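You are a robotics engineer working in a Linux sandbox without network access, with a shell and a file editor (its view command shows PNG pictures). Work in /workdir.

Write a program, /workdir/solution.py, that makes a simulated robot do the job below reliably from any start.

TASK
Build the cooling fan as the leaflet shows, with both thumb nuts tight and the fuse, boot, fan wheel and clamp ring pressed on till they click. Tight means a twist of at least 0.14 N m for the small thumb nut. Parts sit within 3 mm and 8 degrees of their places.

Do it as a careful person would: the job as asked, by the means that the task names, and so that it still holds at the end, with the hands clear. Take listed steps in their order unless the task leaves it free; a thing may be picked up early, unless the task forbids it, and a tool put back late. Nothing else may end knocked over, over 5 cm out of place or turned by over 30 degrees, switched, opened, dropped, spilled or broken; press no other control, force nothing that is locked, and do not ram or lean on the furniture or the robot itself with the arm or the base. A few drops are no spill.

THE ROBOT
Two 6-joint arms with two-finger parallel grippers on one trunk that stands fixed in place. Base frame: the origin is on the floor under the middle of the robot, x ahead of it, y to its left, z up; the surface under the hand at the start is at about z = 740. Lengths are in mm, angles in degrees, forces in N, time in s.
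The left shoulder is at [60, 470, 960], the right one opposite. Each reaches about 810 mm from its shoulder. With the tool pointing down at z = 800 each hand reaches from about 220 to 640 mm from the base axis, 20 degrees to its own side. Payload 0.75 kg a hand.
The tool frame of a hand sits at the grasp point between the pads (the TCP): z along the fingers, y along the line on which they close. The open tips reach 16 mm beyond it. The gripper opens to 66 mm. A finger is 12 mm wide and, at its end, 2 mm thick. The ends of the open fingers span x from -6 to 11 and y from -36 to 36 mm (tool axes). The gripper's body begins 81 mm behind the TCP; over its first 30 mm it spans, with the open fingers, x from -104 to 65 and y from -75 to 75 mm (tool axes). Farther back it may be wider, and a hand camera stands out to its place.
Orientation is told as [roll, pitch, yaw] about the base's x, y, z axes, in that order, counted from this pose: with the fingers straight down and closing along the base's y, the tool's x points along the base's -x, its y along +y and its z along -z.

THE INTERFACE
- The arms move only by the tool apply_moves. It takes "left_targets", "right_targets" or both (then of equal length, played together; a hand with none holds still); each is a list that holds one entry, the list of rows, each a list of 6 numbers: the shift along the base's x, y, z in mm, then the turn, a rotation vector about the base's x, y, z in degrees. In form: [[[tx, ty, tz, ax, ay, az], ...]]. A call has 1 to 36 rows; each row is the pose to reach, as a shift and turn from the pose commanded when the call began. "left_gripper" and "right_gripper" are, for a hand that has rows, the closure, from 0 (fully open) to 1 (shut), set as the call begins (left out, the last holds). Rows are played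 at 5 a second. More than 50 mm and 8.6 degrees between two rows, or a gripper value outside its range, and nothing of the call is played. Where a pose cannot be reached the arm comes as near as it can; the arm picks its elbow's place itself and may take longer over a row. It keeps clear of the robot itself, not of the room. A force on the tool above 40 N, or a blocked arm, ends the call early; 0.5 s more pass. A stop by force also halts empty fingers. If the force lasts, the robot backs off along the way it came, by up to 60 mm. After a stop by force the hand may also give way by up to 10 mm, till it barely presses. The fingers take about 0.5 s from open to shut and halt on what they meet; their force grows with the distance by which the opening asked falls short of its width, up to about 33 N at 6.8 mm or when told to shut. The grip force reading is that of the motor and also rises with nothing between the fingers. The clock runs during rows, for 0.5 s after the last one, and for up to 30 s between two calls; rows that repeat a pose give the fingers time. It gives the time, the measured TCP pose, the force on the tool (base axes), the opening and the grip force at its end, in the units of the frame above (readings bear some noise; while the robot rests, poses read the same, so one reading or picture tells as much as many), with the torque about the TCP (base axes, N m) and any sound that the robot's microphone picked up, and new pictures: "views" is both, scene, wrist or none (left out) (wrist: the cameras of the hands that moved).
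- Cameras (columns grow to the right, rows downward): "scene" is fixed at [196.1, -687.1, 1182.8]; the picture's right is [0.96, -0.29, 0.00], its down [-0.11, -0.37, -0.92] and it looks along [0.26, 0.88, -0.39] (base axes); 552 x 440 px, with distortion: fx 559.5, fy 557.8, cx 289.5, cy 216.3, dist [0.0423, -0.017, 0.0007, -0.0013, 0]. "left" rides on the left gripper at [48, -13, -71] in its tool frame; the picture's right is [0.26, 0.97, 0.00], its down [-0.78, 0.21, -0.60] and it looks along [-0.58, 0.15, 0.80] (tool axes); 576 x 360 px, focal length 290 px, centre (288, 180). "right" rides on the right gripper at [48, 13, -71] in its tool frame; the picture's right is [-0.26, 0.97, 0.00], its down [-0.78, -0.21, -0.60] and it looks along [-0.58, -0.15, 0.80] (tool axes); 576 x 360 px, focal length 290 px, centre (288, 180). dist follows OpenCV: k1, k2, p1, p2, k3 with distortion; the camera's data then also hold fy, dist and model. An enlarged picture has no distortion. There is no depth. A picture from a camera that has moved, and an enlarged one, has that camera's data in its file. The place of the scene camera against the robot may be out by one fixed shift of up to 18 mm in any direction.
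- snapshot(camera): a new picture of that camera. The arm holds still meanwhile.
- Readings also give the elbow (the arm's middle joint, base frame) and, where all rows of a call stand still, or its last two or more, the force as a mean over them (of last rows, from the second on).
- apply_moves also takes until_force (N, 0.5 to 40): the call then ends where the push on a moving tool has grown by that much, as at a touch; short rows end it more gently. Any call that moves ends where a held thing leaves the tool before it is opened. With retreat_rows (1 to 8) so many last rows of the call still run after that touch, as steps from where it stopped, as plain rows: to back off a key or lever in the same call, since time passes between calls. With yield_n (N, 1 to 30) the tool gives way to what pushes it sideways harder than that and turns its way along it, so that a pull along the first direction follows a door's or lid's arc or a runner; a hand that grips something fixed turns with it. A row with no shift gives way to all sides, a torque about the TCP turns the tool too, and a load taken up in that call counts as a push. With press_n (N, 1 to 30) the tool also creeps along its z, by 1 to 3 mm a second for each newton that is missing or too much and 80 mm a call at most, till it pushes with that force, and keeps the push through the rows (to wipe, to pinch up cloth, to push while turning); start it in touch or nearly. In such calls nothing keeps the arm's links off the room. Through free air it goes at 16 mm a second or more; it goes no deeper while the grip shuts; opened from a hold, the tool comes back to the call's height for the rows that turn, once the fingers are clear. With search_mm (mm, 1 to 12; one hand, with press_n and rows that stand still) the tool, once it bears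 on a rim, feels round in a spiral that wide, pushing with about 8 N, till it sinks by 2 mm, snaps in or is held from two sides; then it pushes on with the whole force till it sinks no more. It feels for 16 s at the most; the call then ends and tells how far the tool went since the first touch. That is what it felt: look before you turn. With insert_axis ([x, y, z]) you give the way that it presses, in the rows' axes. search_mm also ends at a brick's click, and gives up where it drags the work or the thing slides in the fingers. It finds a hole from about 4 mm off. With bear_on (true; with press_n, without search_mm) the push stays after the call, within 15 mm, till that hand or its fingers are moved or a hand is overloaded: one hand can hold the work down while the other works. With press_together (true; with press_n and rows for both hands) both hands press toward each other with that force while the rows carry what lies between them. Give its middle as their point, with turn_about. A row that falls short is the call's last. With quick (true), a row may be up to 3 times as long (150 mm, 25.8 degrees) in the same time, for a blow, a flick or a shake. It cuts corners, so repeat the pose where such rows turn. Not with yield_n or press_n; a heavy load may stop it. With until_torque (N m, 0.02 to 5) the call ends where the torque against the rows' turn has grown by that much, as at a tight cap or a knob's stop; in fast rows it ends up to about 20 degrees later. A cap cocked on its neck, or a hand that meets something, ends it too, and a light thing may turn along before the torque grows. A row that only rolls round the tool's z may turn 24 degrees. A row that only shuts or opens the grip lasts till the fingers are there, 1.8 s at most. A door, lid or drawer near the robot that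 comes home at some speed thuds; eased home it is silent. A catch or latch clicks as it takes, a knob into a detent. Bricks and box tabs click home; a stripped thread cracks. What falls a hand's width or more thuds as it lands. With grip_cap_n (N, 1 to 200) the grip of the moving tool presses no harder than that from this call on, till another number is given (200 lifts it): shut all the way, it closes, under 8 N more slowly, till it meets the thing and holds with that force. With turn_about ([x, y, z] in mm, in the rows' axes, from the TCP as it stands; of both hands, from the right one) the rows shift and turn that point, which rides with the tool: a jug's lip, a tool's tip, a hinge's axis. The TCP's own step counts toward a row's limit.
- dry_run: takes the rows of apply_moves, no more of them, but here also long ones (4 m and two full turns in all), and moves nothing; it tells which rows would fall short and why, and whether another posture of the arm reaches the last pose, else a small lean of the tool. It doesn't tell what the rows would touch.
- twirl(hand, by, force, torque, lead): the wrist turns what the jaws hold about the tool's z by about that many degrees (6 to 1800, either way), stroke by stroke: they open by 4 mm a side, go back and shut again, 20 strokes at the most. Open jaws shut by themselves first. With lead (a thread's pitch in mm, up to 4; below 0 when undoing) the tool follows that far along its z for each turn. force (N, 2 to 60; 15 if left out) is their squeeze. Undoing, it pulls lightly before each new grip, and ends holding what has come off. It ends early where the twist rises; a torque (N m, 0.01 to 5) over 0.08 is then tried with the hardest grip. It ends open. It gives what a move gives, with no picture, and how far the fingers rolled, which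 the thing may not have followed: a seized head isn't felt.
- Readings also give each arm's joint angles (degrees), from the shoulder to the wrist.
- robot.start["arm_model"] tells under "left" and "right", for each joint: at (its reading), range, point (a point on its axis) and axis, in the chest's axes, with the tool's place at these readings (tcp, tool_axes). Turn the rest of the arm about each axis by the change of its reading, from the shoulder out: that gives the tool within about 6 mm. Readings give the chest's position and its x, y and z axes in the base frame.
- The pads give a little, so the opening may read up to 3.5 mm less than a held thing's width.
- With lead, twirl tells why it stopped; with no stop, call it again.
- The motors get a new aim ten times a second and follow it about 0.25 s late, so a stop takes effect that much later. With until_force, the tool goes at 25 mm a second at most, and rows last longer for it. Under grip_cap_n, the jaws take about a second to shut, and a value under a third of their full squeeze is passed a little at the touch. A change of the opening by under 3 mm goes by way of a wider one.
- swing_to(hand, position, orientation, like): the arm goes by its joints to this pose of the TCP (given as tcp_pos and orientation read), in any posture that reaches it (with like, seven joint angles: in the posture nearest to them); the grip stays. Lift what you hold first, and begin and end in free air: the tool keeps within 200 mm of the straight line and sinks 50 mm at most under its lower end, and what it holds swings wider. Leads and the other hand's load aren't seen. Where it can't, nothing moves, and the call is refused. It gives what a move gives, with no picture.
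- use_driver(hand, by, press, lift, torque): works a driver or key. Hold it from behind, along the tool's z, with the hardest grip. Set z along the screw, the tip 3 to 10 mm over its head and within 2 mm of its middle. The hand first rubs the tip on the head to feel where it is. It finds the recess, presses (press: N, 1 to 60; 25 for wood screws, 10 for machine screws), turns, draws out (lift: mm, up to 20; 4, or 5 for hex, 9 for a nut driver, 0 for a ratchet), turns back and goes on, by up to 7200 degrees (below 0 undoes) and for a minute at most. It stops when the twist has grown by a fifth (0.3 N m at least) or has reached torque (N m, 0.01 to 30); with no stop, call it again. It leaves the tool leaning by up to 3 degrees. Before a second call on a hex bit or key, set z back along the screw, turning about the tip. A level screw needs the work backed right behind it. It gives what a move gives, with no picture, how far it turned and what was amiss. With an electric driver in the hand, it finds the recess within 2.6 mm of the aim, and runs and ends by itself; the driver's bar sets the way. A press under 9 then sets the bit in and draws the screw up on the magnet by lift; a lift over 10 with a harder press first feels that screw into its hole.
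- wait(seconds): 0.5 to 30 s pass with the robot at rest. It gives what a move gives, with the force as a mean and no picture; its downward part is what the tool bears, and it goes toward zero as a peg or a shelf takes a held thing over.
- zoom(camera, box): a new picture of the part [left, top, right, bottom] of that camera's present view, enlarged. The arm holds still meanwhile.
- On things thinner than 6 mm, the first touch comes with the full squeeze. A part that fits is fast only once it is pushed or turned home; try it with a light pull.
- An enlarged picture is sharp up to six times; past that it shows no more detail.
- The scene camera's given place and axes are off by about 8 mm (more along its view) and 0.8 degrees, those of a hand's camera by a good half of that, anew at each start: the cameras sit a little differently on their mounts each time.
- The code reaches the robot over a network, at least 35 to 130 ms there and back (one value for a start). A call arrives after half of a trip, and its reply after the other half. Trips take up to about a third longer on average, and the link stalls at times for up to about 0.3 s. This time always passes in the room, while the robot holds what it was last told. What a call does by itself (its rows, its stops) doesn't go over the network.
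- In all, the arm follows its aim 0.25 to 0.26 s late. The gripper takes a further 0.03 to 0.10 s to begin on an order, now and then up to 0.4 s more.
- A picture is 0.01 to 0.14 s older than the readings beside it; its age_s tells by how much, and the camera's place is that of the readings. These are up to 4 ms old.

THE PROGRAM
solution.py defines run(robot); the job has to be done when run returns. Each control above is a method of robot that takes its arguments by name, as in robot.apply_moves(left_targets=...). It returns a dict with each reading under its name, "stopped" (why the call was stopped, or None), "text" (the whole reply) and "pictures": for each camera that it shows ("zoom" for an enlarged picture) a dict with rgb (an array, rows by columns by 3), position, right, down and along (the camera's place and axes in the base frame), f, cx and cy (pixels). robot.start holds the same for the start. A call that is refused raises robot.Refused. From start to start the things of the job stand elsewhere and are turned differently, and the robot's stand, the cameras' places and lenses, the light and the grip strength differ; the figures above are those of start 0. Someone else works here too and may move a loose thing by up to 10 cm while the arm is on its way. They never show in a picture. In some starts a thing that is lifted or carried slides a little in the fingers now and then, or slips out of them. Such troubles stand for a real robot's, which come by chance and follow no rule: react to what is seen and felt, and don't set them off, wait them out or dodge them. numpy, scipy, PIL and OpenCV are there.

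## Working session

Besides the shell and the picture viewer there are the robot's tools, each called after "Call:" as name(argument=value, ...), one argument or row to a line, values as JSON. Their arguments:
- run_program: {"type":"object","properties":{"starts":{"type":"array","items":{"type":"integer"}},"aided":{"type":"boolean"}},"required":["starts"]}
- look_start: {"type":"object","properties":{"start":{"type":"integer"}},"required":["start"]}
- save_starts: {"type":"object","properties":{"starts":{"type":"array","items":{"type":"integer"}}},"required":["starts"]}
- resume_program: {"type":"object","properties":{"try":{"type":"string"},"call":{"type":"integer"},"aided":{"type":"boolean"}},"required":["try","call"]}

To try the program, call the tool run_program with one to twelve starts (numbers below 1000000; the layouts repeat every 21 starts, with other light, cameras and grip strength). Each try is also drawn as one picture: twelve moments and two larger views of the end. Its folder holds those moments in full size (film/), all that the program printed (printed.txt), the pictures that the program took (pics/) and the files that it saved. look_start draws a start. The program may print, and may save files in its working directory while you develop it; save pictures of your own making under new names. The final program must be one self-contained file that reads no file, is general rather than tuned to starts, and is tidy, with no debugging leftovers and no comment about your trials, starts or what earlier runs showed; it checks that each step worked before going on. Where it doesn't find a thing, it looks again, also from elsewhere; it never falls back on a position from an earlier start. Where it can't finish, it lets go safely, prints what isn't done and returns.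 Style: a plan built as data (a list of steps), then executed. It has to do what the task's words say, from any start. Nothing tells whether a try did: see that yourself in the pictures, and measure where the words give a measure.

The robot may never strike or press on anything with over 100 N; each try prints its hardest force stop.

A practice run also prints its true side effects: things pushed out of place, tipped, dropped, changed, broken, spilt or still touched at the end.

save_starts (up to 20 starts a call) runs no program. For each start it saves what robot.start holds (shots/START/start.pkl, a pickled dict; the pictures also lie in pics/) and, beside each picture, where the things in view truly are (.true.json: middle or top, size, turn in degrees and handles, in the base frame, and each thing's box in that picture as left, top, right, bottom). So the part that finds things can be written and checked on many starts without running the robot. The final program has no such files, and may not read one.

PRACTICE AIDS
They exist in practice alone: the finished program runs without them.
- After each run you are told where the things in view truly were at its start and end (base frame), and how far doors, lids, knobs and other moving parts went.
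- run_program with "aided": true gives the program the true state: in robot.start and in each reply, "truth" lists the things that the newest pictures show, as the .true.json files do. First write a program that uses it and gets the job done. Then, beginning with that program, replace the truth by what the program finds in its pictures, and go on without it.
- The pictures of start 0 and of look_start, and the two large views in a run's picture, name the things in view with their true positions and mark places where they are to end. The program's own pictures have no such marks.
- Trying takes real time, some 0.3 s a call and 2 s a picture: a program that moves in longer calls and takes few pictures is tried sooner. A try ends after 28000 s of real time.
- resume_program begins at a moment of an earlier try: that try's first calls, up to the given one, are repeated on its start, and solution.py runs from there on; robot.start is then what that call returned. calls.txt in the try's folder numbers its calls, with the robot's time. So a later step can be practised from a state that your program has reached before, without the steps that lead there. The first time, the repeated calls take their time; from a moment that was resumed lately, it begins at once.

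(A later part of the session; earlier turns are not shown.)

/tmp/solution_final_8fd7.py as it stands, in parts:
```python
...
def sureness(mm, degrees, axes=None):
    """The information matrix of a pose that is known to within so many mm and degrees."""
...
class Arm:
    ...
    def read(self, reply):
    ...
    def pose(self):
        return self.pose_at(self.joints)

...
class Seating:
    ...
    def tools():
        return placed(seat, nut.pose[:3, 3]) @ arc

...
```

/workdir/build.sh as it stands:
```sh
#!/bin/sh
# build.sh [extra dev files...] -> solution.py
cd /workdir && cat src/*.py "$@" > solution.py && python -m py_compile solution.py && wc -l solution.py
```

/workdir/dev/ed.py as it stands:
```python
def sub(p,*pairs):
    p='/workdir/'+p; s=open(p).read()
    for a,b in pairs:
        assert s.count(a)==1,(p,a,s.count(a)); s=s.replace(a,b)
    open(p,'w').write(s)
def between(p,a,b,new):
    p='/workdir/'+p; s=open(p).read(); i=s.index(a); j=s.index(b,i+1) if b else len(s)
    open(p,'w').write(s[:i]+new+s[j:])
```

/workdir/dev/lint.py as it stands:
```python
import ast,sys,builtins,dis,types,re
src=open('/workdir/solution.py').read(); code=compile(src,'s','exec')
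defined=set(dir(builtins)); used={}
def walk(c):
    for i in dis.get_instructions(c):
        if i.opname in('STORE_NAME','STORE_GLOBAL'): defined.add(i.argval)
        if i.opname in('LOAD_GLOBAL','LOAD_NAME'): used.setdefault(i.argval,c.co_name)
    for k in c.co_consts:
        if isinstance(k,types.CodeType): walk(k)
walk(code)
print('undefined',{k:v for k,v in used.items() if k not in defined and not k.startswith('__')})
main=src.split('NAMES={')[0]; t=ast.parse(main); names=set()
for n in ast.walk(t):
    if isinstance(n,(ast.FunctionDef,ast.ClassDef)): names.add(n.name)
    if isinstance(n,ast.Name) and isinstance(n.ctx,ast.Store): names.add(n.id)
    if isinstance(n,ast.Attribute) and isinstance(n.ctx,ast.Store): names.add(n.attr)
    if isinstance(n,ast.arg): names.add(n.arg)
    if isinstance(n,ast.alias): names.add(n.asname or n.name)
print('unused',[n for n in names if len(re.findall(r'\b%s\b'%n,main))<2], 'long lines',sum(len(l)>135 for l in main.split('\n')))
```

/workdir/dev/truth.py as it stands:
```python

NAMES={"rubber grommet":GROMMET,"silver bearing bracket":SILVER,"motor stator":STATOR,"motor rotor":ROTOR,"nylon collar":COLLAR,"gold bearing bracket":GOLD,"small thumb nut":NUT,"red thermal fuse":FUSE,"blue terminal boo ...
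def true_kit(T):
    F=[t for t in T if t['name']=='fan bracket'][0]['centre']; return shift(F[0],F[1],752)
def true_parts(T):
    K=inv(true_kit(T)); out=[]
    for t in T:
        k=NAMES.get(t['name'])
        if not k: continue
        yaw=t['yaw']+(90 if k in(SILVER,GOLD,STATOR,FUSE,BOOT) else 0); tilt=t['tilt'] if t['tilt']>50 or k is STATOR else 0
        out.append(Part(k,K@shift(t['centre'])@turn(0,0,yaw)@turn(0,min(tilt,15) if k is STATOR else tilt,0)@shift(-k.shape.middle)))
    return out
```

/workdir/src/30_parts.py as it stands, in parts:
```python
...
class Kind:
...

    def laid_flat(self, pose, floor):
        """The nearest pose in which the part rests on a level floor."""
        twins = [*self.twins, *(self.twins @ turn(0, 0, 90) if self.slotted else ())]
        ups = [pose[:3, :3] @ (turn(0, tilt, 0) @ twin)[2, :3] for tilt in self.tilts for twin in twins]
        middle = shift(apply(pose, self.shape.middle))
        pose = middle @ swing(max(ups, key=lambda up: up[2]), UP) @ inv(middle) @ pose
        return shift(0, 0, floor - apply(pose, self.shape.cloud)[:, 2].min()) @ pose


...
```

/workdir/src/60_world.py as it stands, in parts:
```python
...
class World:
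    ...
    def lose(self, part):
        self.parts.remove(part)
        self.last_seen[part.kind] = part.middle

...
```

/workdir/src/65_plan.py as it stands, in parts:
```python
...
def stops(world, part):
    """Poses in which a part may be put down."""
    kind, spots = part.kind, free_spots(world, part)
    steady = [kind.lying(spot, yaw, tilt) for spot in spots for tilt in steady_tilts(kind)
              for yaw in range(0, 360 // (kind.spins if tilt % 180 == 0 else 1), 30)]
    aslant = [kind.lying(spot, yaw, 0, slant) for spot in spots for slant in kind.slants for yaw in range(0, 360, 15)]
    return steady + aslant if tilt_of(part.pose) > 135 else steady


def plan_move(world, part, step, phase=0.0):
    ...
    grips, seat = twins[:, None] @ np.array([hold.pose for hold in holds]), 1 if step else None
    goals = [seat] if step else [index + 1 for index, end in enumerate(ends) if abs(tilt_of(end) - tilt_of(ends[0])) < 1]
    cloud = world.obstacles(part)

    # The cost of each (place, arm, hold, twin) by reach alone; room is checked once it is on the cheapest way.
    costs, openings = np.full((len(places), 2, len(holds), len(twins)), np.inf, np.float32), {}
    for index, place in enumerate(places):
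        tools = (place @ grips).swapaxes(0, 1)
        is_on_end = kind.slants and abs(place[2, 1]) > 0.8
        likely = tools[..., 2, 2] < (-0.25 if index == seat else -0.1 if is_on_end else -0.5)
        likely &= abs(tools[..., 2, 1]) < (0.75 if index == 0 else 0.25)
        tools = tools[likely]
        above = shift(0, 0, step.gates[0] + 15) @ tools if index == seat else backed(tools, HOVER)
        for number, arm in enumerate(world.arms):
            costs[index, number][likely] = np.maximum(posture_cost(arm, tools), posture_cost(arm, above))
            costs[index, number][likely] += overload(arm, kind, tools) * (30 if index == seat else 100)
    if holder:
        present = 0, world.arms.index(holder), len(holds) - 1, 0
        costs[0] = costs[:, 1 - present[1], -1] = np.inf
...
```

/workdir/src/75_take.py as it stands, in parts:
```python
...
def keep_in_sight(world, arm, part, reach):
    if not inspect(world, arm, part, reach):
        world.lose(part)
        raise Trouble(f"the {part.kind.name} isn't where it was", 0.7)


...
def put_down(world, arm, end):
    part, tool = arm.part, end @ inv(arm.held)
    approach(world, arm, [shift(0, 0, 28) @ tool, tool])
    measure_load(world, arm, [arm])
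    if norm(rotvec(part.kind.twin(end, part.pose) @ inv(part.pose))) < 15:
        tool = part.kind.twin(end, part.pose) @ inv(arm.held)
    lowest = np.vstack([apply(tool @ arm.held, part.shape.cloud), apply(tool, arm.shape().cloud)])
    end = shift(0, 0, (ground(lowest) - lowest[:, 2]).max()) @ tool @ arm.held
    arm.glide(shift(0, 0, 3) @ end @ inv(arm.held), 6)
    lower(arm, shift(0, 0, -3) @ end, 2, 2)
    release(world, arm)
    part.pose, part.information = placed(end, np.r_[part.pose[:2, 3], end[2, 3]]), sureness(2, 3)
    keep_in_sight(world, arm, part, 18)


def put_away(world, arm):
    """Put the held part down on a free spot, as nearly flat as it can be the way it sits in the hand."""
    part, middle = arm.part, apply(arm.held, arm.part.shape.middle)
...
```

Call:
run_program(
  starts=[4,9,13,17],
  aided=true,
)

```text
start 4: the program ran to its end; ended at 316 s after 333 calls; force stops 0; side effects: none; picture: runs/053_start4/film.png
truly, at the start (base frame, mm): rubber grommet middle [456.0, 188.0, 757.0], turned -16.0 degrees; rubber grommet middle [499.0, 295.0, 757.0], turned 57.0 degrees; silver bearing bracket middle [360.0, 357.0, 754.0], turned -55.0 degrees; motor stator middle [310.0, 250.0, 758.0], turned 16.0 degrees; motor rotor middle [420.0, -58.0, 793.0], turned 113.0 degrees; nylon collar middle [540.0, 201.0, 756.0], turned -108.0 degrees; gold bearing bracket middle [560.0, -103.0, 762.0], turned -90.0 degrees; small thumb nut middle [443.0, 276.0, 761.0], turned 16.0 degrees; small thumb nut middle [352.0, -70.0, 749.0], turned 61.0 degrees; red thermal fuse middle [422.0, -234.0, 748.0], turned 76.0 degrees; blue terminal boot middle [383.0, 17.0, 760.0], turned 134.0 degrees; fan wheel middle [587.0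, -236.0, 761.0], turned 13.0 degrees; clamp ring middle [275.0, -245.0, 744.0], turned -126.0 degrees; fan bracket middle [512.0, 60.0, 794.0], turned -90.0 degrees; fan job board middle [505.0, 60.0, 752.0], turned -90.0 degrees
truly, at the end (base frame, mm): rubber grommet middle [456.0, 188.0, 757.0], turned -16.0 degrees; rubber grommet middle [499.0, 295.0, 757.0], turned 57.0 degrees; silver bearing bracket middle [289.0, 30.0, 746.0], turned 41.0 degrees; motor stator middle [310.0, 250.0, 758.0], turned 16.0 degrees; motor rotor middle [420.0, -58.0, 793.0], turned 112.0 degrees; nylon collar middle [540.0, 201.0, 756.0], turned -108.0 degrees; gold bearing bracket middle [445.0, -188.0, 762.0], turned -68.0 degrees; small thumb nut middle [443.0, 276.0, 761.0], turned 16.0 degrees; small thumb nut middle [352.0, -70.0, 749.0], turned 61.0 degrees; red thermal fuse middle [422.0, -234.0, 748.0], turned 76.0 degrees; blue terminal boot middle [383.0, 17.0, 760.0], turned 134.0 degrees; fan wheel middle [587.0, -236.0, 761.0], turned 13.0 degrees; clamp ring middle [275.0, -245.0, 744.0], turned -126.0 degrees; fan bracket middle [512.0, 60.0, 794.0], turned -90.0 degrees; fan job board middle [505.0, 60.0, 752.0], turned -90.0 degrees
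built

start 9: the program ran to its end; ended at 468 s after 372 calls; force stops 0; side effects: none; picture: runs/053_start9/film.png
truly, at the start (base frame, mm): rubber grommet middle [482.0, 81.0, 757.0], turned 100.0 degrees; rubber grommet middle [672.0, 180.0, 757.0], turned -156.0 degrees; silver bearing bracket middle [529.0, 294.0, 746.0], turned -104.0 degrees; motor stator middle [371.0, 245.0, 758.0], turned -18.0 degrees; motor rotor middle [390.0, 150.0, 781.0], turned -38.0 degrees; nylon collar middle [555.0, 134.0, 756.0], turned -74.0 degrees; gold bearing bracket middle [394.0, -330.0, 749.0], turned -107.0 degrees; small thumb nut middle [458.0, -378.0, 749.0], turned -140.0 degrees; small thumb nut middle [515.0, -328.0, 751.0], turned 56.0 degrees; red thermal fuse middle [447.0, -328.0, 748.0], turned 2.0 degrees; blue terminal boot middle [416.0, -252.0, 760.0], turned 104.0 degrees; fan wheel middle [629.0, -311.0, 772.0], turned -115.0 degrees; clamp ring middle [449.0, 90.0, 756.0], turned 80.0 degrees; fan bracket middle [562.0, -40.0, 794.0], turned -90.0 degrees; fan job board middle [555.0, -40.0, 752.0], turned -90.0 degrees
truly, at the end (base frame, mm): rubber grommet middle [482.0, 81.0, 757.0], turned 100.0 degrees; rubber grommet middle [672.0, 180.0, 757.0], turned -156.0 degrees; silver bearing bracket middle [360.0, -165.0, 746.0], turned 100.0 degrees; motor stator middle [371.0, 245.0, 758.0], turned -18.0 degrees; motor rotor middle [390.0, 150.0, 781.0], turned -38.0 degrees; nylon collar middle [555.0, 134.0, 756.0], turned -74.0 degrees; gold bearing bracket middle [550.0, -40.0, 780.0], turned 90.0 degrees; small thumb nut middle [458.0, -378.0, 749.0], turned -140.0 degrees; small thumb nut middle [515.0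, -328.0, 751.0], turned 56.0 degrees; red thermal fuse middle [447.0, -328.0, 748.0], turned 2.0 degrees; blue terminal boot middle [416.0, -252.0, 760.0], turned 104.0 degrees; fan wheel middle [629.0, -311.0, 772.0], turned -115.0 degrees; clamp ring middle [449.0, 90.0, 756.0], turned 80.0 degrees; fan bracket middle [562.0, -40.0, 794.0], turned -90.0 degrees; fan job board middle [555.0, -40.0, 752.0], turned -90.0 degrees
truly, parts that move: second window handle turns from 0 (shut) to 90 (open) degrees: 0 at the start, 0 to 0 on the way, 0 at the end
built

start 13: the program ran to its end; ended at 356 s after 361 calls; force stops 0; side effects: none; picture: runs/053_start13/film.png
truly, at the start (base frame, mm): rubber grommet middle [407.0, 337.0, 757.0], turned 22.0 degrees; rubber grommet middle [615.0, 115.0, 757.0], turned -112.0 degrees; silver bearing bracket middle [334.0, 86.0, 753.0], turned 160.0 degrees; motor stator middle [595.0, 359.0, 762.0], turned -11.0 degrees; motor rotor middle [513.0, 289.0, 793.0], turned 166.0 degrees; nylon collar middle [614.0, 67.0, 756.0], turned 171.0 degrees; gold bearing bracket middle [423.0, -72.0, 762.0], turned -179.0 degrees; small thumb nut middle [371.0, 233.0, 761.0], turned -14.0 degrees; small thumb nut middle [392.0, 154.0, 761.0], turned 43.0 degrees; red thermal fuse middle [395.0, 11.0, 760.0], turned -154.0 degrees; blue terminal boot middle [527.0, -45.0, 760.0], turned 174.0 degrees; fan wheel middle [434.0, -167.0, 772.0], turned 73.0 degrees; clamp ring middle [315.0, 0.0, 744.0], turned 82.0 degrees; fan bracket middle [512.0, 60.0, 794.0], turned -90.0 degrees; fan job board middle [505.0, 60.0, 752.0], turned -90.0 degrees
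truly, at the end (base frame, mm): rubber grommet middle [407.0, 337.0, 757.0], turned 22.0 degrees; rubber grommet middle [615.0, 115.0, 757.0], turned -112.0 degrees; silver bearing bracket middle [334.0, 86.0, 753.0], turned 160.0 degrees; motor stator middle [595.0, 359.0, 762.0], turned -11.0 degrees; motor rotor middle [513.0, 289.0, 793.0], turned 166.0 degrees; nylon collar middle [614.0, 67.0, 756.0], turned 171.0 degrees; gold bearing bracket middle [500.0, 60.0, 780.0], turned -90.0 degrees; small thumb nut middle [371.0, 233.0, 761.0], turned -14.0 degrees; small thumb nut middle [392.0, 154.0, 761.0], turned 43.0 degrees; red thermal fuse middle [395.0, 11.0, 760.0], turned -154.0 degrees; blue terminal boot middle [527.0, -45.0, 760.0], turned 174.0 degrees; fan wheel middle [434.0, -167.0, 772.0], turned 73.0 degrees; clamp ring middle [315.0, 0.0, 744.0], turned 82.0 degrees; fan bracket middle [512.0, 60.0, 794.0], turned -90.0 degrees; fan job board middle [505.0, 60.0, 752.0], turned -90.0 degrees
truly, parts that move: second window handle turns from 0 (shut) to 90 (open) degrees: 0 at the start, 0 to 0 on the way, 0 at the end
built

start 17: the program ran to its end; ended at 421 s after 395 calls; force stops 0; side effects: none; picture: runs/053_start17/film.png
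truly, at the start (base frame, mm): rubber grommet middle [443.0, 318.0, 757.0], turned 86.0 degrees; rubber grommet middle [545.0, 209.0, 757.0], turned -6.0 degrees; silver bearing bracket middle [548.0, 400.0, 756.0], turned -72.0 degrees; motor stator middle [587.0, 280.0, 772.0], turned -155.0 degrees; motor rotor middle [340.0, 302.0, 781.0], turned 117.0 degrees; nylon collar middle [258.0, 128.0, 744.0], turned -51.0 degrees; gold bearing bracket middle [375.0, -21.0, 762.0], turned 102.0 degrees; small thumb nut middle [366.0, 72.0, 761.0], turned -52.0 degrees; small thumb nut middle [319.0, 167.0, 749.0], turned 28.0 degrees; red thermal fuse middle [411.0, 114.0, 760.0], turned 174.0 degrees; blue terminal boot middle [320.0, -43.0, 748.0], turned 163.0 degrees; fan wheel middle [591.0, -144.0, 772.0], turned 35.0 degrees; clamp ring middle [380.0, -179.0, 750.0], turned 22.0 degrees; fan bracket middle [512.0, 110.0, 794.0], turned -90.0 degrees; fan job board middle [505.0, 110.0, 752.0], turned -90.0 degrees
truly, at the end (base frame, mm): rubber grommet middle [443.0, 318.0, 757.0], turned 86.0 degrees; rubber grommet middle [545.0, 209.0, 757.0], turned -6.0 degrees; silver bearing bracket middle [440.0, 275.0, 758.0], turned 60.0 degrees; motor stator middle [587.0, 280.0, 772.0], turned -155.0 degrees; motor rotor middle [340.0, 302.0, 781.0], turned 117.0 degrees; nylon collar middle [258.0, 128.0, 744.0], turned -51.0 degrees; gold bearing bracket middle [500.0, 110.0, 780.0], turned 90.0 degrees; small thumb nut middle [366.0, 72.0, 761.0], turned -52.0 degrees; small thumb nut middle [319.0, 167.0, 749.0], turned 28.0 degrees; red thermal fuse middle [411.0, 114.0, 760.0], turned 174.0 degrees; blue terminal boot middle [320.0, -43.0, 748.0],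 turned 163.0 degrees; fan wheel middle [591.0, -144.0, 772.0], turned 35.0 degrees; clamp ring middle [380.0, -180.0, 750.0], turned 21.0 degrees; fan bracket middle [512.0, 110.0, 794.0], turned -90.0 degrees; fan job board middle [505.0, 110.0, 752.0], turned -90.0 degrees
built
```

```bash
cd /workdir && for s in 4 9 13 17; do echo "== $s"; grep -E 'STEP|UPSET|RIGHTEN|PLAN|TROUBLE|TEXT' runs/053_start$s/log.txt | cut -c1-200 | sed 's/  */ /g'; done
```

```text
== 4
[0 0 0] STEP 0 find the fan's base
[25 39 40] STEP 1 put the silver bracket on the studs
[131 113 189] UPSET [-152.7 297.2 -3.6] tilt 14 [ 0.1 13.7] yaw 33.6 TRUE d[-1. 2. 0.] T14 Y-55 z[-13. 17.]
[131 113 189] PLAN silver bracket [-153. 299. 2.] T14 left (0, 0, 6.7) az 133 lean 39 -> [-244. -44. 29.] T115 az -135 lean 65 [-42. 52. 87. -71. 73. 139.] 32.8 0.4s
[164 151 228] UPSET [-376.4 -175. -4.4] tilt 13 [-12.4 0.7] yaw -157.5 TRUE d[-155. -145. 7.] T180 Y41 z[-12. 0.]
[164 151 232] PLAN NONE silver bracket [-376.4 -175. -4.4] tilt 13 [-12.4 0.7] yaw -157.5
[164 151 232] PLAN NONE silver bracket [-376.4 -175. -4.4] tilt 13 [-12.4 0.7] yaw -157.5
[164 151 232] PLAN NONE silver bracket [-376.4 -175. -4.4] tilt 13 [-12.4 0.7] yaw -157.5
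[164 151 232] PLAN NONE silver bracket [-376.4 -175. -4.4] tilt 13 [-12.4 0.7] yaw -157.5
[164 151 232] NO UPSET
[164 151 232] STEP 2 put the silver bracket on the studs
[165 156 235] RIGHTEN [-376.4 -175. -4.4] tilt 13 [-12.4 0.7] yaw -157.5 TRUE d[-155. -145. 7.] T180 Y41 z[-12. 0.]
[165 156 235] STEP 3 put the gold bracket on
[166 157 235] UPSET [ 49.2 -164.1 0.4] tilt 2 [-1.5 -0.1] yaw 0.6 TRUE d[ 1. -1. 1.] T0 Y-90 z[ 0. 21.]
[166 157 237] PLAN gold bracket [ 49. -164. 11.] T2 right (0, 0, 16) az 79 lean 45 -> [ -83. -211. 43.] T115 az 112 lean 70 [ 17. 53. 87. 68. 79. -129.] 32.8 1.2s
[205 201 280] TROUBLE Trouble("the gold bracket isn't where it was") ['carry_out', 'action', 'upset', 'move_aside', 'put_down', 'keep_in_sight']
[248 228 311] UPSET [ -63.8 -244.2 18.7] tilt 179 [0.3 1. ] yaw -155.3 TRUE d[-1. -1. -2.] T180 Y-66 z[ 0. 21.]
[248 228 311] STEP 4 put the gold bracket on
[249 229 312] RIGHTEN [ -63.8 -244.2 18.7] tilt 179 [0.3 1. ] yaw -155.3 TRUE d[-1. -1. -2.] T180 Y-66 z[ 0. 21.]
[249 229 319] PLAN gold bracket [ -64. -244. 8.] T179 right (0, 0, 16) az 113 lean 35 -> [ -77. -229. 36.] T65 az 105 lean 80 [ 17. 54. 92. 81. 81. -146.] 32.8 6.8s
[271 257 348] RIGHTEN [ -68.6 -241.1 53.6] tilt 177 [-2.8 0.3] yaw -156.0 TRUE d[-0. -1. 0.] T177 Y-65 z[32. 54.]
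[271 257 349] PLAN gold bracket [ -69. -241. 43.] T177 right (0, 0, 16) az -66 lean 36 -> [ -77. -229. 36.] T65 az 103 lean 76 [ 17. 52. 94. 80. 77. -146.] 32.8 0.7s
[285 275 367] TROUBLE Trouble("the gold bracket isn't where it was") ['carry_out', 'action', 'righten', 'fit_part', 'put_down', 'keep_in_sight']
[329 307 397] RIGHTEN [ -67.5 -248.4 -1.8] tilt 2 [ 0.1 -1.7] yaw 22.2 TRUE d[-0. -1. -1.] T0 Y-68 z[ 0. 21.]
== 9
[0 0 0] STEP 0 find the fan's base
[25 40 41] STEP 1 put the silver bracket on the studs
[139 150 225] UPSET [-33.9 333.7 -11.8] tilt 1 [-1.1 0.4] yaw 166.0 TRUE d[-1. -0. 0.] T0 Y-104 z[-12. 0.]
[139 150 225] PLAN silver bracket [-34. 334. -6.] T1 left (0, 0, 6.7) az -102 lean 45 -> [-81. 215. 41.] T115 az -105 lean 70 [-11. 55. 82. -76. 78. 136.] 32.8 0.5s
[171 187 263] TROUBLE Trouble("the silver bracket isn't where it was") ['carry_out', 'action', 'upset', 'move_aside', 'put_down', 'keep_in_sight']
[221 250 355] UPSET [-68.7 246. 12.8] tilt 179 [ 1.2 -0.5] yaw -18.7 TRUE d[-1. 1. 1.] T180 Y-109 z[ 0. 12.]
[221 250 355] STEP 2 put the silver bracket on the studs
[222 251 355] RIGHTEN [-68.7 246. 12.8] tilt 179 [ 1.2 -0.5] yaw -18.7 TRUE d[-1. 1. 1.] T180 Y-109 z[ 0. 12.]
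[222 251 357] PLAN silver bracket [-69. 246. 7.] T179 left (0, 0, 6.7) az -107 lean 50 -> [-197. 45. 24.] T65 az -120 lean 65 [-37. 56. 78. -79. 67. 129.] 32.8 1.7s
[226 256 362] TROUBLE Trouble('the silver bracket lies otherwise than it seemed') ['carry_out', 'action', 'righten', 'fit_part', 'pick', 'grasp', 'look']
[228 260 364] RIGHTEN [-68.5 246.2 11.3] tilt 175 [-4.6 1.4] yaw -18.7 TRUE d[-1. 1. -1.] T180 Y-109 z[ 0. 12.]
[228 260 367] PLAN silver bracket [-69. 246. 5.] T175 left (0, 0, 6.7) az -103 lean 44 -> [-217. 45. 24.] T65 az -127 lean 70 [-37. 60. 74. -79. 76. 123.] 32.8 3.8s
[235 269 374] TROUBLE Trouble('the silver bracket lies otherwise than it seemed') ['carry_out', 'action', 'righten', 'fit_part', 'pick', 'grasp', 'look']
[240 277 377] RIGHTEN [-70.2 246.8 10.7] tilt 172 [-7.9 -0.4] yaw -18.5 TRUE d[-3. 2. -1.] T180 Y-109 z[ 0. 12.]
[240 277 387] PLAN silver bracket [-71. 247. 5.] T172 left (0, 0, 6.7) az 143 lean 6 -> [-200. 40. 0.] T180 az -99 lean 5 [-55. 53. 64. -7. 59. 46.] 32.8 9.6s
[257 306 411] RIGHTEN [-66.3 246.6 47.3] tilt 175 [-4.6 2.6] yaw -18.8 TRUE d[-2. 2. -2.] T177 Y-109 z[37. 50.]
[257 306 418] PLAN silver bracket [-67. 247. 41.] T175 left (0, 0, 6.7) az 97 lean 5 -> [-220. 40. 0.] T180 az -127 lean 4 [-57. 53. 64. -8. 60. 45.] 32.8 7.4s
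[271 334 444] RIGHTEN [-219.4 38. 0.2] tilt 180 [-0. 0.] yaw 180.0 TRUE d[-0. -0. 0.] T180 Y90 z[-12. 0.]
[271 334 447] PLAN silver bracket [-219. 38. -6.] T180 right (0, 0, 6.7) az 89 lean 45 -> [-199. -125. 24.] T65 az 105 lean 70 [ 20. 46. 111. 83. 71. -154.] 32.8 3.1s
[290 360 469] RIGHTEN [-218.2 35.1 34.4] tilt 179 [-0. -0.9] yaw 179.7 TRUE d[-1. -2. 0.] T180 Y90 z[22. 34.]
[290 360 470] PLAN silver bracket [-218. 35. 28.] T179 right (0, 0, 6.7) az -89 lean 47 -> [-199. -125. 24.] T65 az 104 lean 68 [ 20. 45. 112. 83. 69. -154.] 32.8 0.5s
[308 386 495] RIGHTEN [-202.5 -127.1 -9.7] tilt 0 [-0. 0.1] yaw 9.7 TRUE d[-0. -2. 2.] T0 Y100 z[-12. 0.]
[308 386 495] STEP 3 put the gold bracket on
[309 387 495] UPSET [-159.3 -293.3 -3. ] tilt 88 [-54.9 16.4] yaw 139.8 TRUE d[-1. -0. 0.] T90 Y-107 z[-12. 6.]
[309 387 496] PLAN NONE gold bracket [-159.3 -293.3 -3. ] tilt 88 [-54.9 16.4] yaw 139.8
[309 387 496] PLAN NONE gold bracket [-159.3 -293.3 -3. ] tilt 88 [-54.9 16.4] yaw 139.8
[309 387 496] PLAN NONE gold bracket [-159.3 -293.3 -3. ] tilt 88 [-54.9 16.4] yaw 139.8
[309 387 496] PLAN NONE gold bracket [-159.3 -293.3 -3. ] tilt 88 [-54.9 16.4] yaw 139.8
[309 387 496] NO UPSET
[309 387 496] STEP 4 put the gold bracket on
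[310 389 497] RIGHTEN [-159.3 -293.3 -3. ] tilt 88 [-54.9 16.4] yaw 139.8 TRUE d[-1. -0. 0.] T90 Y-107 z[-12. 6.]
[310 389 498] PLAN gold bracket [-169. -290. -3.] T88 right (0, 0, 22.8) az -15 lean 43 -> [-12. 0. 56.] T0 az 0 lean 45 [ 52. 53. 59. -52. 48. 80.] 0.0 0.4s
[327 408 515] RIGHTEN [-160.1 -293.5 29.7] tilt 75 [-53.5 14.6] yaw 171.1 TRUE d[-3. -1. 4.] T74 Y-105 z[16. 41.]
[327 408 515] PLAN gold bracket [-170. -291. 32.] T75 right (0, 0, 22.8) az -16 lean 44 -> [-12. 0. 56.] T0 az 0 lean 30 [ 49. 60. 40. -29. 62. 60.] 0.0 0.3s
[368 457 569] RIGHTEN [-11.5 -1. 56.4] tilt 1 [0.9 0.7] yaw -0.3 TRUE d[ 1. -1. 39.] T0 Y90 z[18. 39.]
== 13
[0 0 0] STEP 0 find the fan's base
[25 39 37] STEP 1 put the silver bracket on the studs
[131 117 191] UPSET [-176.6 26.7 -5.3] tilt 11 [-10.8 -0.8] yaw 70.5 TRUE d[ 0. 1. -0.] T10 Y160 z[-13. 14.]
[131 117 199] PLAN NONE silver bracket [-176.6 26.7 -5.3] tilt 11 [-10.8 -0.8] yaw 70.5
[131 117 199] PLAN NONE silver bracket [-176.6 26.7 -5.3] tilt 11 [-10.8 -0.8] yaw 70.5
[131 117 199] PLAN NONE silver bracket [-176.6 26.7 -5.3] tilt 11 [-10.8 -0.8] yaw 70.5
[131 117 199] PLAN NONE silver bracket [-176.6 26.7 -5.3] tilt 11 [-10.8 -0.8] yaw 70.5
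[131 117 199] NO UPSET
[131 117 199] STEP 2 put the silver bracket on the studs
[132 125 203] RIGHTEN [-176.6 26.7 -5.3] tilt 11 [-10.8 -0.8] yaw 70.5 TRUE d[ 0. 1. -0.] T10 Y160 z[-13. 14.]
[132 125 203] STEP 3 put the gold bracket on
[133 126 204] UPSET [ -89. -131.7 -0.6] tilt 2 [-0.4 -1.9] yaw 91.2 TRUE d[-0. 0. -0.] T0 Y-179 z[ 0. 21.]
[133 126 205] PLAN gold bracket [ -89. -132. 10.] T2 right (0, 0, 16) az 2 lean 50 -> [-197. -329. 31.] T115 az -74 lean 65 [ 62. 49. 94. -36. 94. 156.] 32.8 0.7s
[163 164 245] TROUBLE Trouble("the gold bracket isn't where it was") ['carry_out', 'action', 'upset', 'move_aside', 'put_down', 'keep_in_sight']
[205 189 270] UPSET [-176.4 -258. -2.2] tilt 91 [-52.2 -23.6] yaw -3.3 TRUE d[-1. -0. 1.] T90 Y114 z[-12. 6.]
[205 189 270] PLAN NONE gold bracket [-176.4 -258. -2.2] tilt 91 [-52.2 -23.6] yaw -3.3
[205 189 270] PLAN NONE gold bracket [-176.4 -258. -2.2] tilt 91 [-52.2 -23.6] yaw -3.3
[205 189 270] PLAN NONE gold bracket [-176.4 -258. -2.2] tilt 91 [-52.2 -23.6] yaw -3.3
[205 189 270] PLAN NONE gold bracket [-176.4 -258. -2.2] tilt 91 [-52.2 -23.6] yaw -3.3
[205 189 270] NO UPSET
[205 189 270] STEP 4 put the gold bracket on
[206 190 271] RIGHTEN [-176.4 -258. -2.2] tilt 91 [-52.2 -23.6] yaw -3.3 TRUE d[-1. -0. 1.] T90 Y114 z[-12. 6.]
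[206 190 275] PLAN gold bracket [-186. -262. -2.] T91 right (0, 0, np.float64(15.5)) az -62 lean 10 -> [-245. -169. -3.] T90 az 149 lean 10 [ 54. 35. 100. 17. 47. 74.] 25 3.9s
[223 211 297] RIGHTEN [-179.1 -257.7 32.8] tilt 91 [-52.2 -23.6] yaw -150.4 TRUE d[-5. -1. -0.] T90 Y114 z[24. 42.]
[223 211 300] PLAN gold bracket [-189. -262. 33.] T91 right (0, 0, np.float64(15.5)) az 128 lean 169 -> [-245. -169. -3.] T90 az 144 lean 10 [ 54. 35. 101. 17. 45. 74.] 25 2.1s
[238 232 325] RIGHTEN [-245.4 -168.6 -2.8] tilt 90 [28.6 49.7] yaw -154.0 TRUE d[-1. 0. 0.] T90 Y-30 z[-12. 6.]
[238 232 326] PLAN gold bracket [-240. -160. -3.] T90 left (0, 0, 22.8) az -119 lean 39 -> [-12. 0. 56.] T0 az 0 lean 50 [-56. 43. 81. 66. 43. -99.] 0.0 0.7s
[252 251 341] TEXT apply_moves ['stopped in row 3 (left hand): the held thing left the tool; the commanded pose is now the measured one']
[252 251 341] TROUBLE Stopped('the left arm was stopped: stopped in row 3 (left hand): the held thing left the tool; the commanded pose is now the measured one') ['carry_out', 'action', 'righten', 'fi
[298 284 370] RIGHTEN [-255.3 -206.9 -2. ] tilt 91 [ 7.9 56.7] yaw -110.0 TRUE d[-1. -1. 1.] T90 Y-8 z[-12. 6.]
[298 284 370] PLAN gold bracket [-254. -197. -2.] T91 left (0, 0, 22.8) az -98 lean 45 -> [-12. 0. 56.] T0 az 0 lean 45 [-55. 43. 79. 57. 43. -90.] 0.0 0.4s
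[315 303 385] RIGHTEN [-256.3 -210.1 30.6] tilt 91 [ 8.3 56.7] yaw -67.3 TRUE d[-1. -4. 1.] T90 Y-8 z[20. 39.]
[315 303 385] PLAN gold bracket [-255. -200. 30.] T91 left (0, 0, 22.8) az -98 lean 45 -> [-12. 0. 56.] T0 az 0 lean 46 [-55. 43. 78. 58. 44. -91.] 0.0 0.2s
[357 345 434] RIGHTEN [-11.7 -0.3 56.1] tilt 1 [ 0.4 -0.4] yaw 0.2 TRUE d[ 0. -0. 39.] T0 Y-90 z[18. 39.]
== 17
[0 0 0] STEP 0 find the fan's base
[25 40 40] STEP 1 put the silver bracket on the studs
[131 121 195] UPSET [ 36.5 289.9 -0.7] tilt 16 [-2.7 16. ] yaw 16.0 TRUE d[0. 2. 1.] T15 Y-72 z[-13. 20.]
[131 121 198] PLAN silver bracket [ 36. 292. 5.] T16 left (0, 0, 6.7) az 94 lean 28 -> [-75. 141. 41.] T115 az 22 lean 70 [ -59. 42. 117. 97. 68. -146.] 32.8 2.5s
[161 158 240] TROUBLE Trouble("the silver bracket isn't where it was") ['carry_out', 'action', 'upset', 'move_aside', 'put_down', 'keep_in_sight']
[203 194 280] UPSET [-101.2 124.6 12.3] tilt 180 [-0.2 0. ] yaw -67.7 TRUE d[-0. 1. 0.] T180 Y-157 z[ 0. 12.]
[203 194 280] STEP 2 put the silver bracket on the studs
[204 195 281] RIGHTEN [-101.2 124.6 12.3] tilt 180 [-0.2 0. ] yaw -67.7 TRUE d[-0. 1. 0.] T180 Y-157 z[ 0. 12.]
[204 195 284] PLAN silver bracket [-101. 125. 6.] T180 left (0, 0, 6.7) az 22 lean 49 -> [-83. 135. 36.] T65 az 59 lean 65 [ -56. 52. 85. 60. 87. -139.] 32.8 3.0s
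[208 201 291] TROUBLE Trouble('the silver bracket lies otherwise than it seemed') ['carry_out', 'action', 'righten', 'fit_part', 'pick', 'grasp', 'look']
[210 205 293] RIGHTEN [-101. 124. 10.4] tilt 173 [ 6.1 -3.4] yaw -67.5 TRUE d[ 1. -0. -2.] T180 Y-157 z[ 0. 12.]
[210 205 300] PLAN silver bracket [-100. 124. 4.] T173 left (0, 0, 6.7) az -160 lean 35 -> [-85. 139. 36.] T65 az 21 lean 75 [ -60. 45. 116. 99. 73. -149.] 32.8 7.0s
[216 218 310] TROUBLE Trouble('the silver bracket lies otherwise than it seemed') ['carry_out', 'action', 'righten', 'fit_part', 'pick', 'grasp', 'look']
[218 221 311] RIGHTEN [-101.2 125.3 11.8] tilt 180 [-0. 0.1] yaw -67.5 TRUE d[-0. 1. -0.] T180 Y-157 z[ 0. 12.]
[218 221 316] PLAN silver bracket [-101. 125. 6.] T180 left (0, 0, 6.7) az 32 lean 45 -> [-79. 145. 36.] T65 az -112 lean 70 [ -7. 51. 92. -60. 84. 137.] 32.8 4.9s
[239 249 348] RIGHTEN [-103.8 127.9 43.1] tilt 179 [-0.9 -0.9] yaw 112.9 TRUE d[0. 1. 0.] T179 Y-157 z[31. 43.]
[239 249 349] PLAN silver bracket [-104. 128. 37.] T179 left (0, 0, 6.7) az 34 lean 44 -> [-79. 145. 36.] T65 az -114 lean 70 [ -7. 51. 91. -59. 85. 136.] 32.8 0.8s
[258 275 377] RIGHTEN [-30.9 88.4 20.9] tilt 13 [ -1.3 -12.9] yaw 135.6 TRUE d[ 37. -76. 21.] T0 Y67 z[ 0. 12.]
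[258 275 377] STEP 3 put the gold bracket on
[259 276 377] UPSET [-137.3 -130.8 0.5] tilt 1 [-0.7 -0.2] yaw 12.2 TRUE d[-0. 0. 1.] T0 Y102 z[ 0. 21.]
[259 276 381] PLAN gold bracket [-137. -131. 11.] T1 left (0, 0, 16) az -87 lean 44 -> [-71. 143. 43.] T115 az 22 lean 70 [ -60. 42. 117. 95. 68. -146.] 32.8 3.4s
[290 319 426] TROUBLE Trouble("the gold bracket isn't where it was") ['carry_out', 'action', 'upset', 'move_aside', 'put_down', 'keep_in_sight']
[332 347 456] UPSET [-97.4 97.3 9.2] tilt 90 [ 8.4 56.7] yaw 113.4 TRUE d[-1. 1. 0.] T90 Y172 z[ 0. 18.]
[332 347 457] PLAN NONE gold bracket [-97.4 97.3 9.2] tilt 90 [ 8.4 56.7] yaw 113.4
[332 347 457] PLAN NONE gold bracket [-97.4 97.3 9.2] tilt 90 [ 8.4 56.7] yaw 113.4
[332 347 457] PLAN NONE gold bracket [-97.4 97.3 9.2] tilt 90 [ 8.4 56.7] yaw 113.4
[332 347 457] PLAN NONE gold bracket [-97.4 97.3 9.2] tilt 90 [ 8.4 56.7] yaw 113.4
[332 347 457] NO UPSET
[332 347 457] STEP 4 put the gold bracket on
[333 349 458] RIGHTEN [-97.4 97.3 9.2] tilt 90 [ 8.4 56.7] yaw 113.4 TRUE d[-1. 1. 0.] T90 Y172 z[ 0. 18.]
[333 349 458] PLAN gold bracket [-96. 108. 9.] T90 left (0, 0, 22.8) az -98 lean 44 -> [-12. 0. 56.] T0 az 0 lean 45 [-53. 37. 90. 66. 39. -94.] 0.0 0.4s
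[352 370 480] RIGHTEN [-98.8 97. 44.1] tilt 91 [ 8.6 56.6] yaw -63.8 TRUE d[-0. 0. 1.] T90 Y171 z[33. 53.]
[352 370 480] PLAN gold bracket [-97. 107. 44.] T91 left (0, 0, 22.8) az -98 lean 44 -> [-12. 0. 56.] T0 az 1 lean 46 [-53. 37. 90. 69. 40. -98.] 0.0 0.3s
[391 410 526] RIGHTEN [-12.5 0.4 55.6] tilt 1 [-0.3 -0.5] yaw 0.8 TRUE d[-0. 0. 38.] T0 Y90 z[18. 39.]
```

```bash
cd /workdir && python - <<'E'
exec(open('/workdir/dev/ed.py').read())
sub('src/30_parts.py',
 ('''    def laid_flat(self, pose, floor):''','''    def is_on_end(self, pose):
        return bool(self.slants) and abs(pose[2, 1]) > 0.8

    def laid_flat(self, pose, floor):'''))
sub('src/65_plan.py',
 ('''        is_on_end = kind.slants and abs(place[2, 1]) > 0.8
        likely = tools[..., 2, 2] < (-0.25 if index == seat else -0.1 if is_on_end else -0.5)
''','''        likely = tools[..., 2, 2] < (-0.25 if index == seat else -0.1 if kind.is_on_end(place) else -0.5)
'''),
 ('''    """Poses in which a part may be put down."""''','''    """Poses in which a part may be put down; one that is upside down may be stood on its end, to turn it over."""'''))
sub('src/75_take.py',
 ('''sureness(2, 3)
    keep_in_sight(world, arm, part, 18)
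''','''sureness(2, 3)
    if part.kind.is_on_end(end):
        world.lose(part)
    else:
        keep_in_sight(world, arm, part, 18)
'''))
E
grep -n "def lose" -A14 src/60_world.py; grep -n "^def search" -A40 src/70_find.py; grep -n "^def travel" -A40 src/*.py | cut -d- -f3- | cut -c1-150
```

```text
98:    def lose(self, part):
99-        self.parts.remove(part)
100-        self.last_seen[part.kind] = part.middle
101-
102-    def mistrust(self, part):
103-        """Drop a part that may be something else, so that the whole bench is searched for it."""
104-        self.parts.remove(part)
105-        self.elusive.append(part)
106-        self.last_seen.pop(part.kind, None)
107-
108-    def floor(self, points):
109-        """The height of what is under some points: the table, the board, the base or what is built on it."""
110-        built = [part.shape.summit(apply(inv(part.pose), points)) + part.pose[2, 3] for part in self.parts if part.fitted]
111-        return np.max([ground(points), self.bench.summit(points), *built], 0)
112-
365:def search(world, step):
366-    """Look for the part of a step: around where it was last seen, then all over the bench and from nearer by."""
367-    kind, seat = step.kind, world.base @ step.seat
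368-    cells, in_open = bench_cells(world, 30)
369-    cells, wanting = cells[in_open], missing(world).count(kind)
370-    rounds = [(cells[(abs(cells[:, 1]) < 390) & (cells[:, 0] > -300)], 8, 360), (cells, 12, 280)]
371-    if kind in world.last_seen:
372-        rounds.insert(0, (cells[np.argsort(np.linalg.norm((cells - world.last_seen[kind])[:, :2], axis=1))[:50]], 3, 290))
373-    for wanted, count, distance in rounds:
374-        pictures = overlook(world, wanted, count, distance)
375-        forget_moved(world, pictures)
376-        views = views_of(apply(seat, kind.shape.middle), kind.shape.radius, pictures, world.screens())[:3]
377-        if kind in world.last_seen and norm((world.last_seen[kind] - seat[:3, 3])[:2]) < 25 and views:
378-            fit = fit_over(world, Part(kind, seat), views, seat, step.gates[0])
379-            if fit.score > SEEN + 0.08:
380-                world.parts.append(Part(kind, fit.pose))
381-        find_parts(world, pictures, kind)
382-        if missing(world).count(kind) < wanting:
383-            return
384-    raise Trouble(f"the {kind.name} is nowhere to be seen", 4)
src/60_world.py:311:def travel(world, arm, goal, width=None, insist=True):
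    """Go to some joint angles. If the other arm is in the way it is sent home, or else nothing moves."""
    if joint_margin(goal) < -3:
        raise Trouble(f"the {arm.name} arm can't reach that far")
    if arm.drag(arm.joints)[0][1] > MOST_SAG + 0.05 and norm(difference(arm.pose_at(goal), arm.pose)) > 50:
        take_in(world, arm)
    corners, clash = route(world, arm, goal, max(arm.width, width or 0))
    if clash:
        if not insist:
            return False
        make_way(world, arm.other)
        corners, _ = route(world, arm, goal, max(arm.width, width or 0))
    arm.follow(joint_path(corners, 45 if arm.part else 105), width, quick=not arm.part)
    return True


def approach(world, arm, tools, width=None):
    """Go to the first of the tool poses of some work, with the other arm clear of all of them."""
    joints = arm.joints_for(tools)
    if min(ball_gap(arm.balls(each), arm.other.balls()) for each in joints) < 38:
        make_way(world, arm.other)
    travel(world, arm, joints[0], width)
```

```bash
cd /workdir && ./build.sh && python dev/lint.py; ./build.sh dev/truth.py dev/harness.py dev/h_flip.py
```

```text
2862 solution.py
undefined {}
unused [] long lines 0
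3101 solution.py
```

Call:
resume_program(
  try="051_start584",
  call=283,
  aided=true,
)

```text
start 584: the program ran to its end; ended at 643 s after 412 calls; force stops 0; side effects: none; picture: runs/054_start584/film.png
truly, at the start (base frame, mm): rubber grommet middle [443.0, 318.0, 757.0], turned 86.0 degrees; rubber grommet middle [545.0, 209.0, 757.0], turned -6.0 degrees; silver bearing bracket middle [547.0, 400.0, 756.0], turned -72.0 degrees; motor stator middle [587.0, 281.0, 772.0], turned -155.0 degrees; motor rotor middle [340.0, 302.0, 781.0], turned 117.0 degrees; nylon collar middle [258.0, 128.0, 744.0], turned -51.0 degrees; gold bearing bracket middle [375.0, -21.0, 762.0], turned 102.0 degrees; small thumb nut middle [366.0, 72.0, 761.0], turned -52.0 degrees; small thumb nut middle [319.0, 167.0, 749.0], turned 28.0 degrees; red thermal fuse middle [411.0, 114.0, 760.0], turned 174.0 degrees; blue terminal boot middle [320.0, -43.0, 748.0], turned 163.0 degrees; fan wheel middle [591.0, -144.0, 772.0], turned 36.0 degrees; clamp ring middle [380.0, -179.0, 750.0], turned 22.0 degrees; fan bracket middle [512.0, 110.0, 794.0], turned -90.0 degrees; fan job board middle [505.0, 110.0, 752.0], turned -90.0 degrees
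truly, at the end (base frame, mm): rubber grommet middle [500.0, 78.0, 775.0], turned 73.0 degrees; rubber grommet middle [500.0, 142.0, 775.0], turned 41.0 degrees; silver bearing bracket middle [500.0, 110.0, 786.0], turned -90.0 degrees; motor stator middle [587.0, 280.0, 772.0], turned -155.0 degrees; motor rotor middle [340.0, 302.0, 781.0], turned 117.0 degrees; nylon collar middle [258.0, 128.0, 744.0], turned -51.0 degrees; gold bearing bracket middle [375.0, -21.0, 762.0], turned 102.0 degrees; small thumb nut middle [366.0, 72.0, 761.0], turned -52.0 degrees; small thumb nut middle [319.0, 167.0, 749.0], turned 28.0 degrees; red thermal fuse middle [411.0, 114.0, 760.0], turned 174.0 degrees; blue terminal boot middle [320.0, -43.0, 748.0], turned 163.0 degrees; fan wheel middle [591.0, -144.0, 772.0], turned 36.0 degrees; clamp ring middle [380.0, -179.0, 750.0], turned 22.0 degrees; fan bracket middle [512.0, 110.0, 794.0], turned -90.0 degrees; fan job board middle [505.0, 110.0, 752.0], turned -90.0 degrees
truly, parts that move: second window handle turns from 0 (shut) to 90 (open) degrees: 0 at the start, 0 to 0 on the way, 0 at the end
built
```

```bash
cd /workdir && grep -E 'STEP|PLAN|TROUBLE|TEXT|check_seat' runs/054_start584/log.txt | cut -c1-170 | sed 's/  */ /g'; grep refit runs/054_start584/log.txt | tail -1 | cut -c1-220
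```

```text
[0 0 145] STEP 0 find the fan's base
[25 270 176] STEP 1 have
[26 271 177] STEP 2 put the silver bracket on the studs
[140 358 321] PLAN silver bracket [-53. 347. -6.] T179 left (0, 0, 6.7) az -152 lean 44 -> [-83. 155. 36.] T65 az 59 lean 70 [ -55. 52. 89. 64. 88. -142.] 32.8 
[144 364 326] TROUBLE Trouble('the silver bracket lies otherwise than it seemed') ['carry_out', 'action', 'fit_part', 'pick', 'grasp', 'look']
[146 368 329] PLAN silver bracket [-53. 349. -7.] T173 left (0, 0, 6.7) az 31 lean 44 -> [-83. 155. 36.] T65 az 59 lean 65 [ -55. 49. 90. 61. 84. -141.] 32.8 1.
[150 374 333] TROUBLE Trouble('the silver bracket lies otherwise than it seemed') ['carry_out', 'action', 'fit_part', 'pick', 'grasp', 'look']
[152 378 336] PLAN silver bracket [-56. 346. -7.] T180 left (0, 0, 6.7) az -152 lean 44 -> [-83. 155. 36.] T65 az 59 lean 70 [ -55. 52. 88. 64. 89. -142.] 32.8 
[156 385 341] TROUBLE Trouble('the silver bracket lies otherwise than it seemed') ['carry_out', 'action', 'fit_part', 'pick', 'grasp', 'look']
[158 389 347] PLAN silver bracket [-53. 347. -8.] T174 left (0, 0, 6.7) az 21 lean 39 -> [-85. 159. 36.] T65 az 22 lean 70 [ -57. 41. 120. 99. 68. -148.] 32.8 5.
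[176 415 364] PLAN silver bracket [-55. 346. 25.] T179 left (0, 0, 6.7) az -162 lean 46 -> [-85. 159. 36.] T65 az 23 lean 69 [ -58. 41. 120. 97. 68. -147.] 32.8 
[232 464 415] PLAN silver bracket [-102. 160. 10.] T89 left (0, 0, 12.8) az -66 lean 49 -> [-12. 0. 28.] T0 az 0 lean 40 [-51. 42. 87. 60. 37. -90.] 0.0 0.5s
[253 485 443] TROUBLE Trouble('the fingers missed the silver bracket') ['carry_out', 'action', 'fit_part', 'pick', 'grasp']
[257 491 449] PLAN silver bracket [-103. 158. 9.] T90 left (0, 0, 12.8) az -55 lean 20 -> [-12. 0. 28.] T0 az 0 lean 70 [ -58. 48. 96. 110. 54. -141.] 0.0 1
[279 514 482] PLAN silver bracket [-99. 157. 42.] T86 left (0, 0, 12.8) az -55 lean 19 -> [-12. 0. 28.] T0 az -5 lean 66 [ -56. 45. 100. 116. 48. -143.] 4.0 0.2
[320 554 566] TROUBLE Trouble('the silver bracket has slid in the fingers') ['carry_out', 'action', 'fit_part', 'descend', 'make_sure']
[323 560 574] PLAN silver bracket [-13. -0. 110.] T17 left (0, 0, 12.8) az 163 lean 38 -> [-9. -2. 28.] T0 az -18 lean 55 [ -50. 39. 104. 122. 28. -133.] 0.0 0.3s
[362 591 642] TROUBLE Trouble('the silver bracket has slid in the fingers') ['carry_out', 'action', 'fit_part', 'descend', 'make_sure']
[365 597 648] PLAN silver bracket [-15. -1. 113.] T18 left (0, 0, 12.8) az 161 lean 22 -> [-13. -2. 28.] T0 az -17 lean 39 [-47. 37. 95. 64. 20. -75.] 12.0 0.4s
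[408 631 714] check_seat -> 0.5665394050742876
[408 631 714]  refit o038 silver bracket sc 0.69 sh 0.87 gr 0.5 [-12.5  -1.3  28.3] tilt 1 [1.4 0.1] yaw 0.0 moved [ 0.3  0.2  0.3 -0.1  1.4  0.1] 
```

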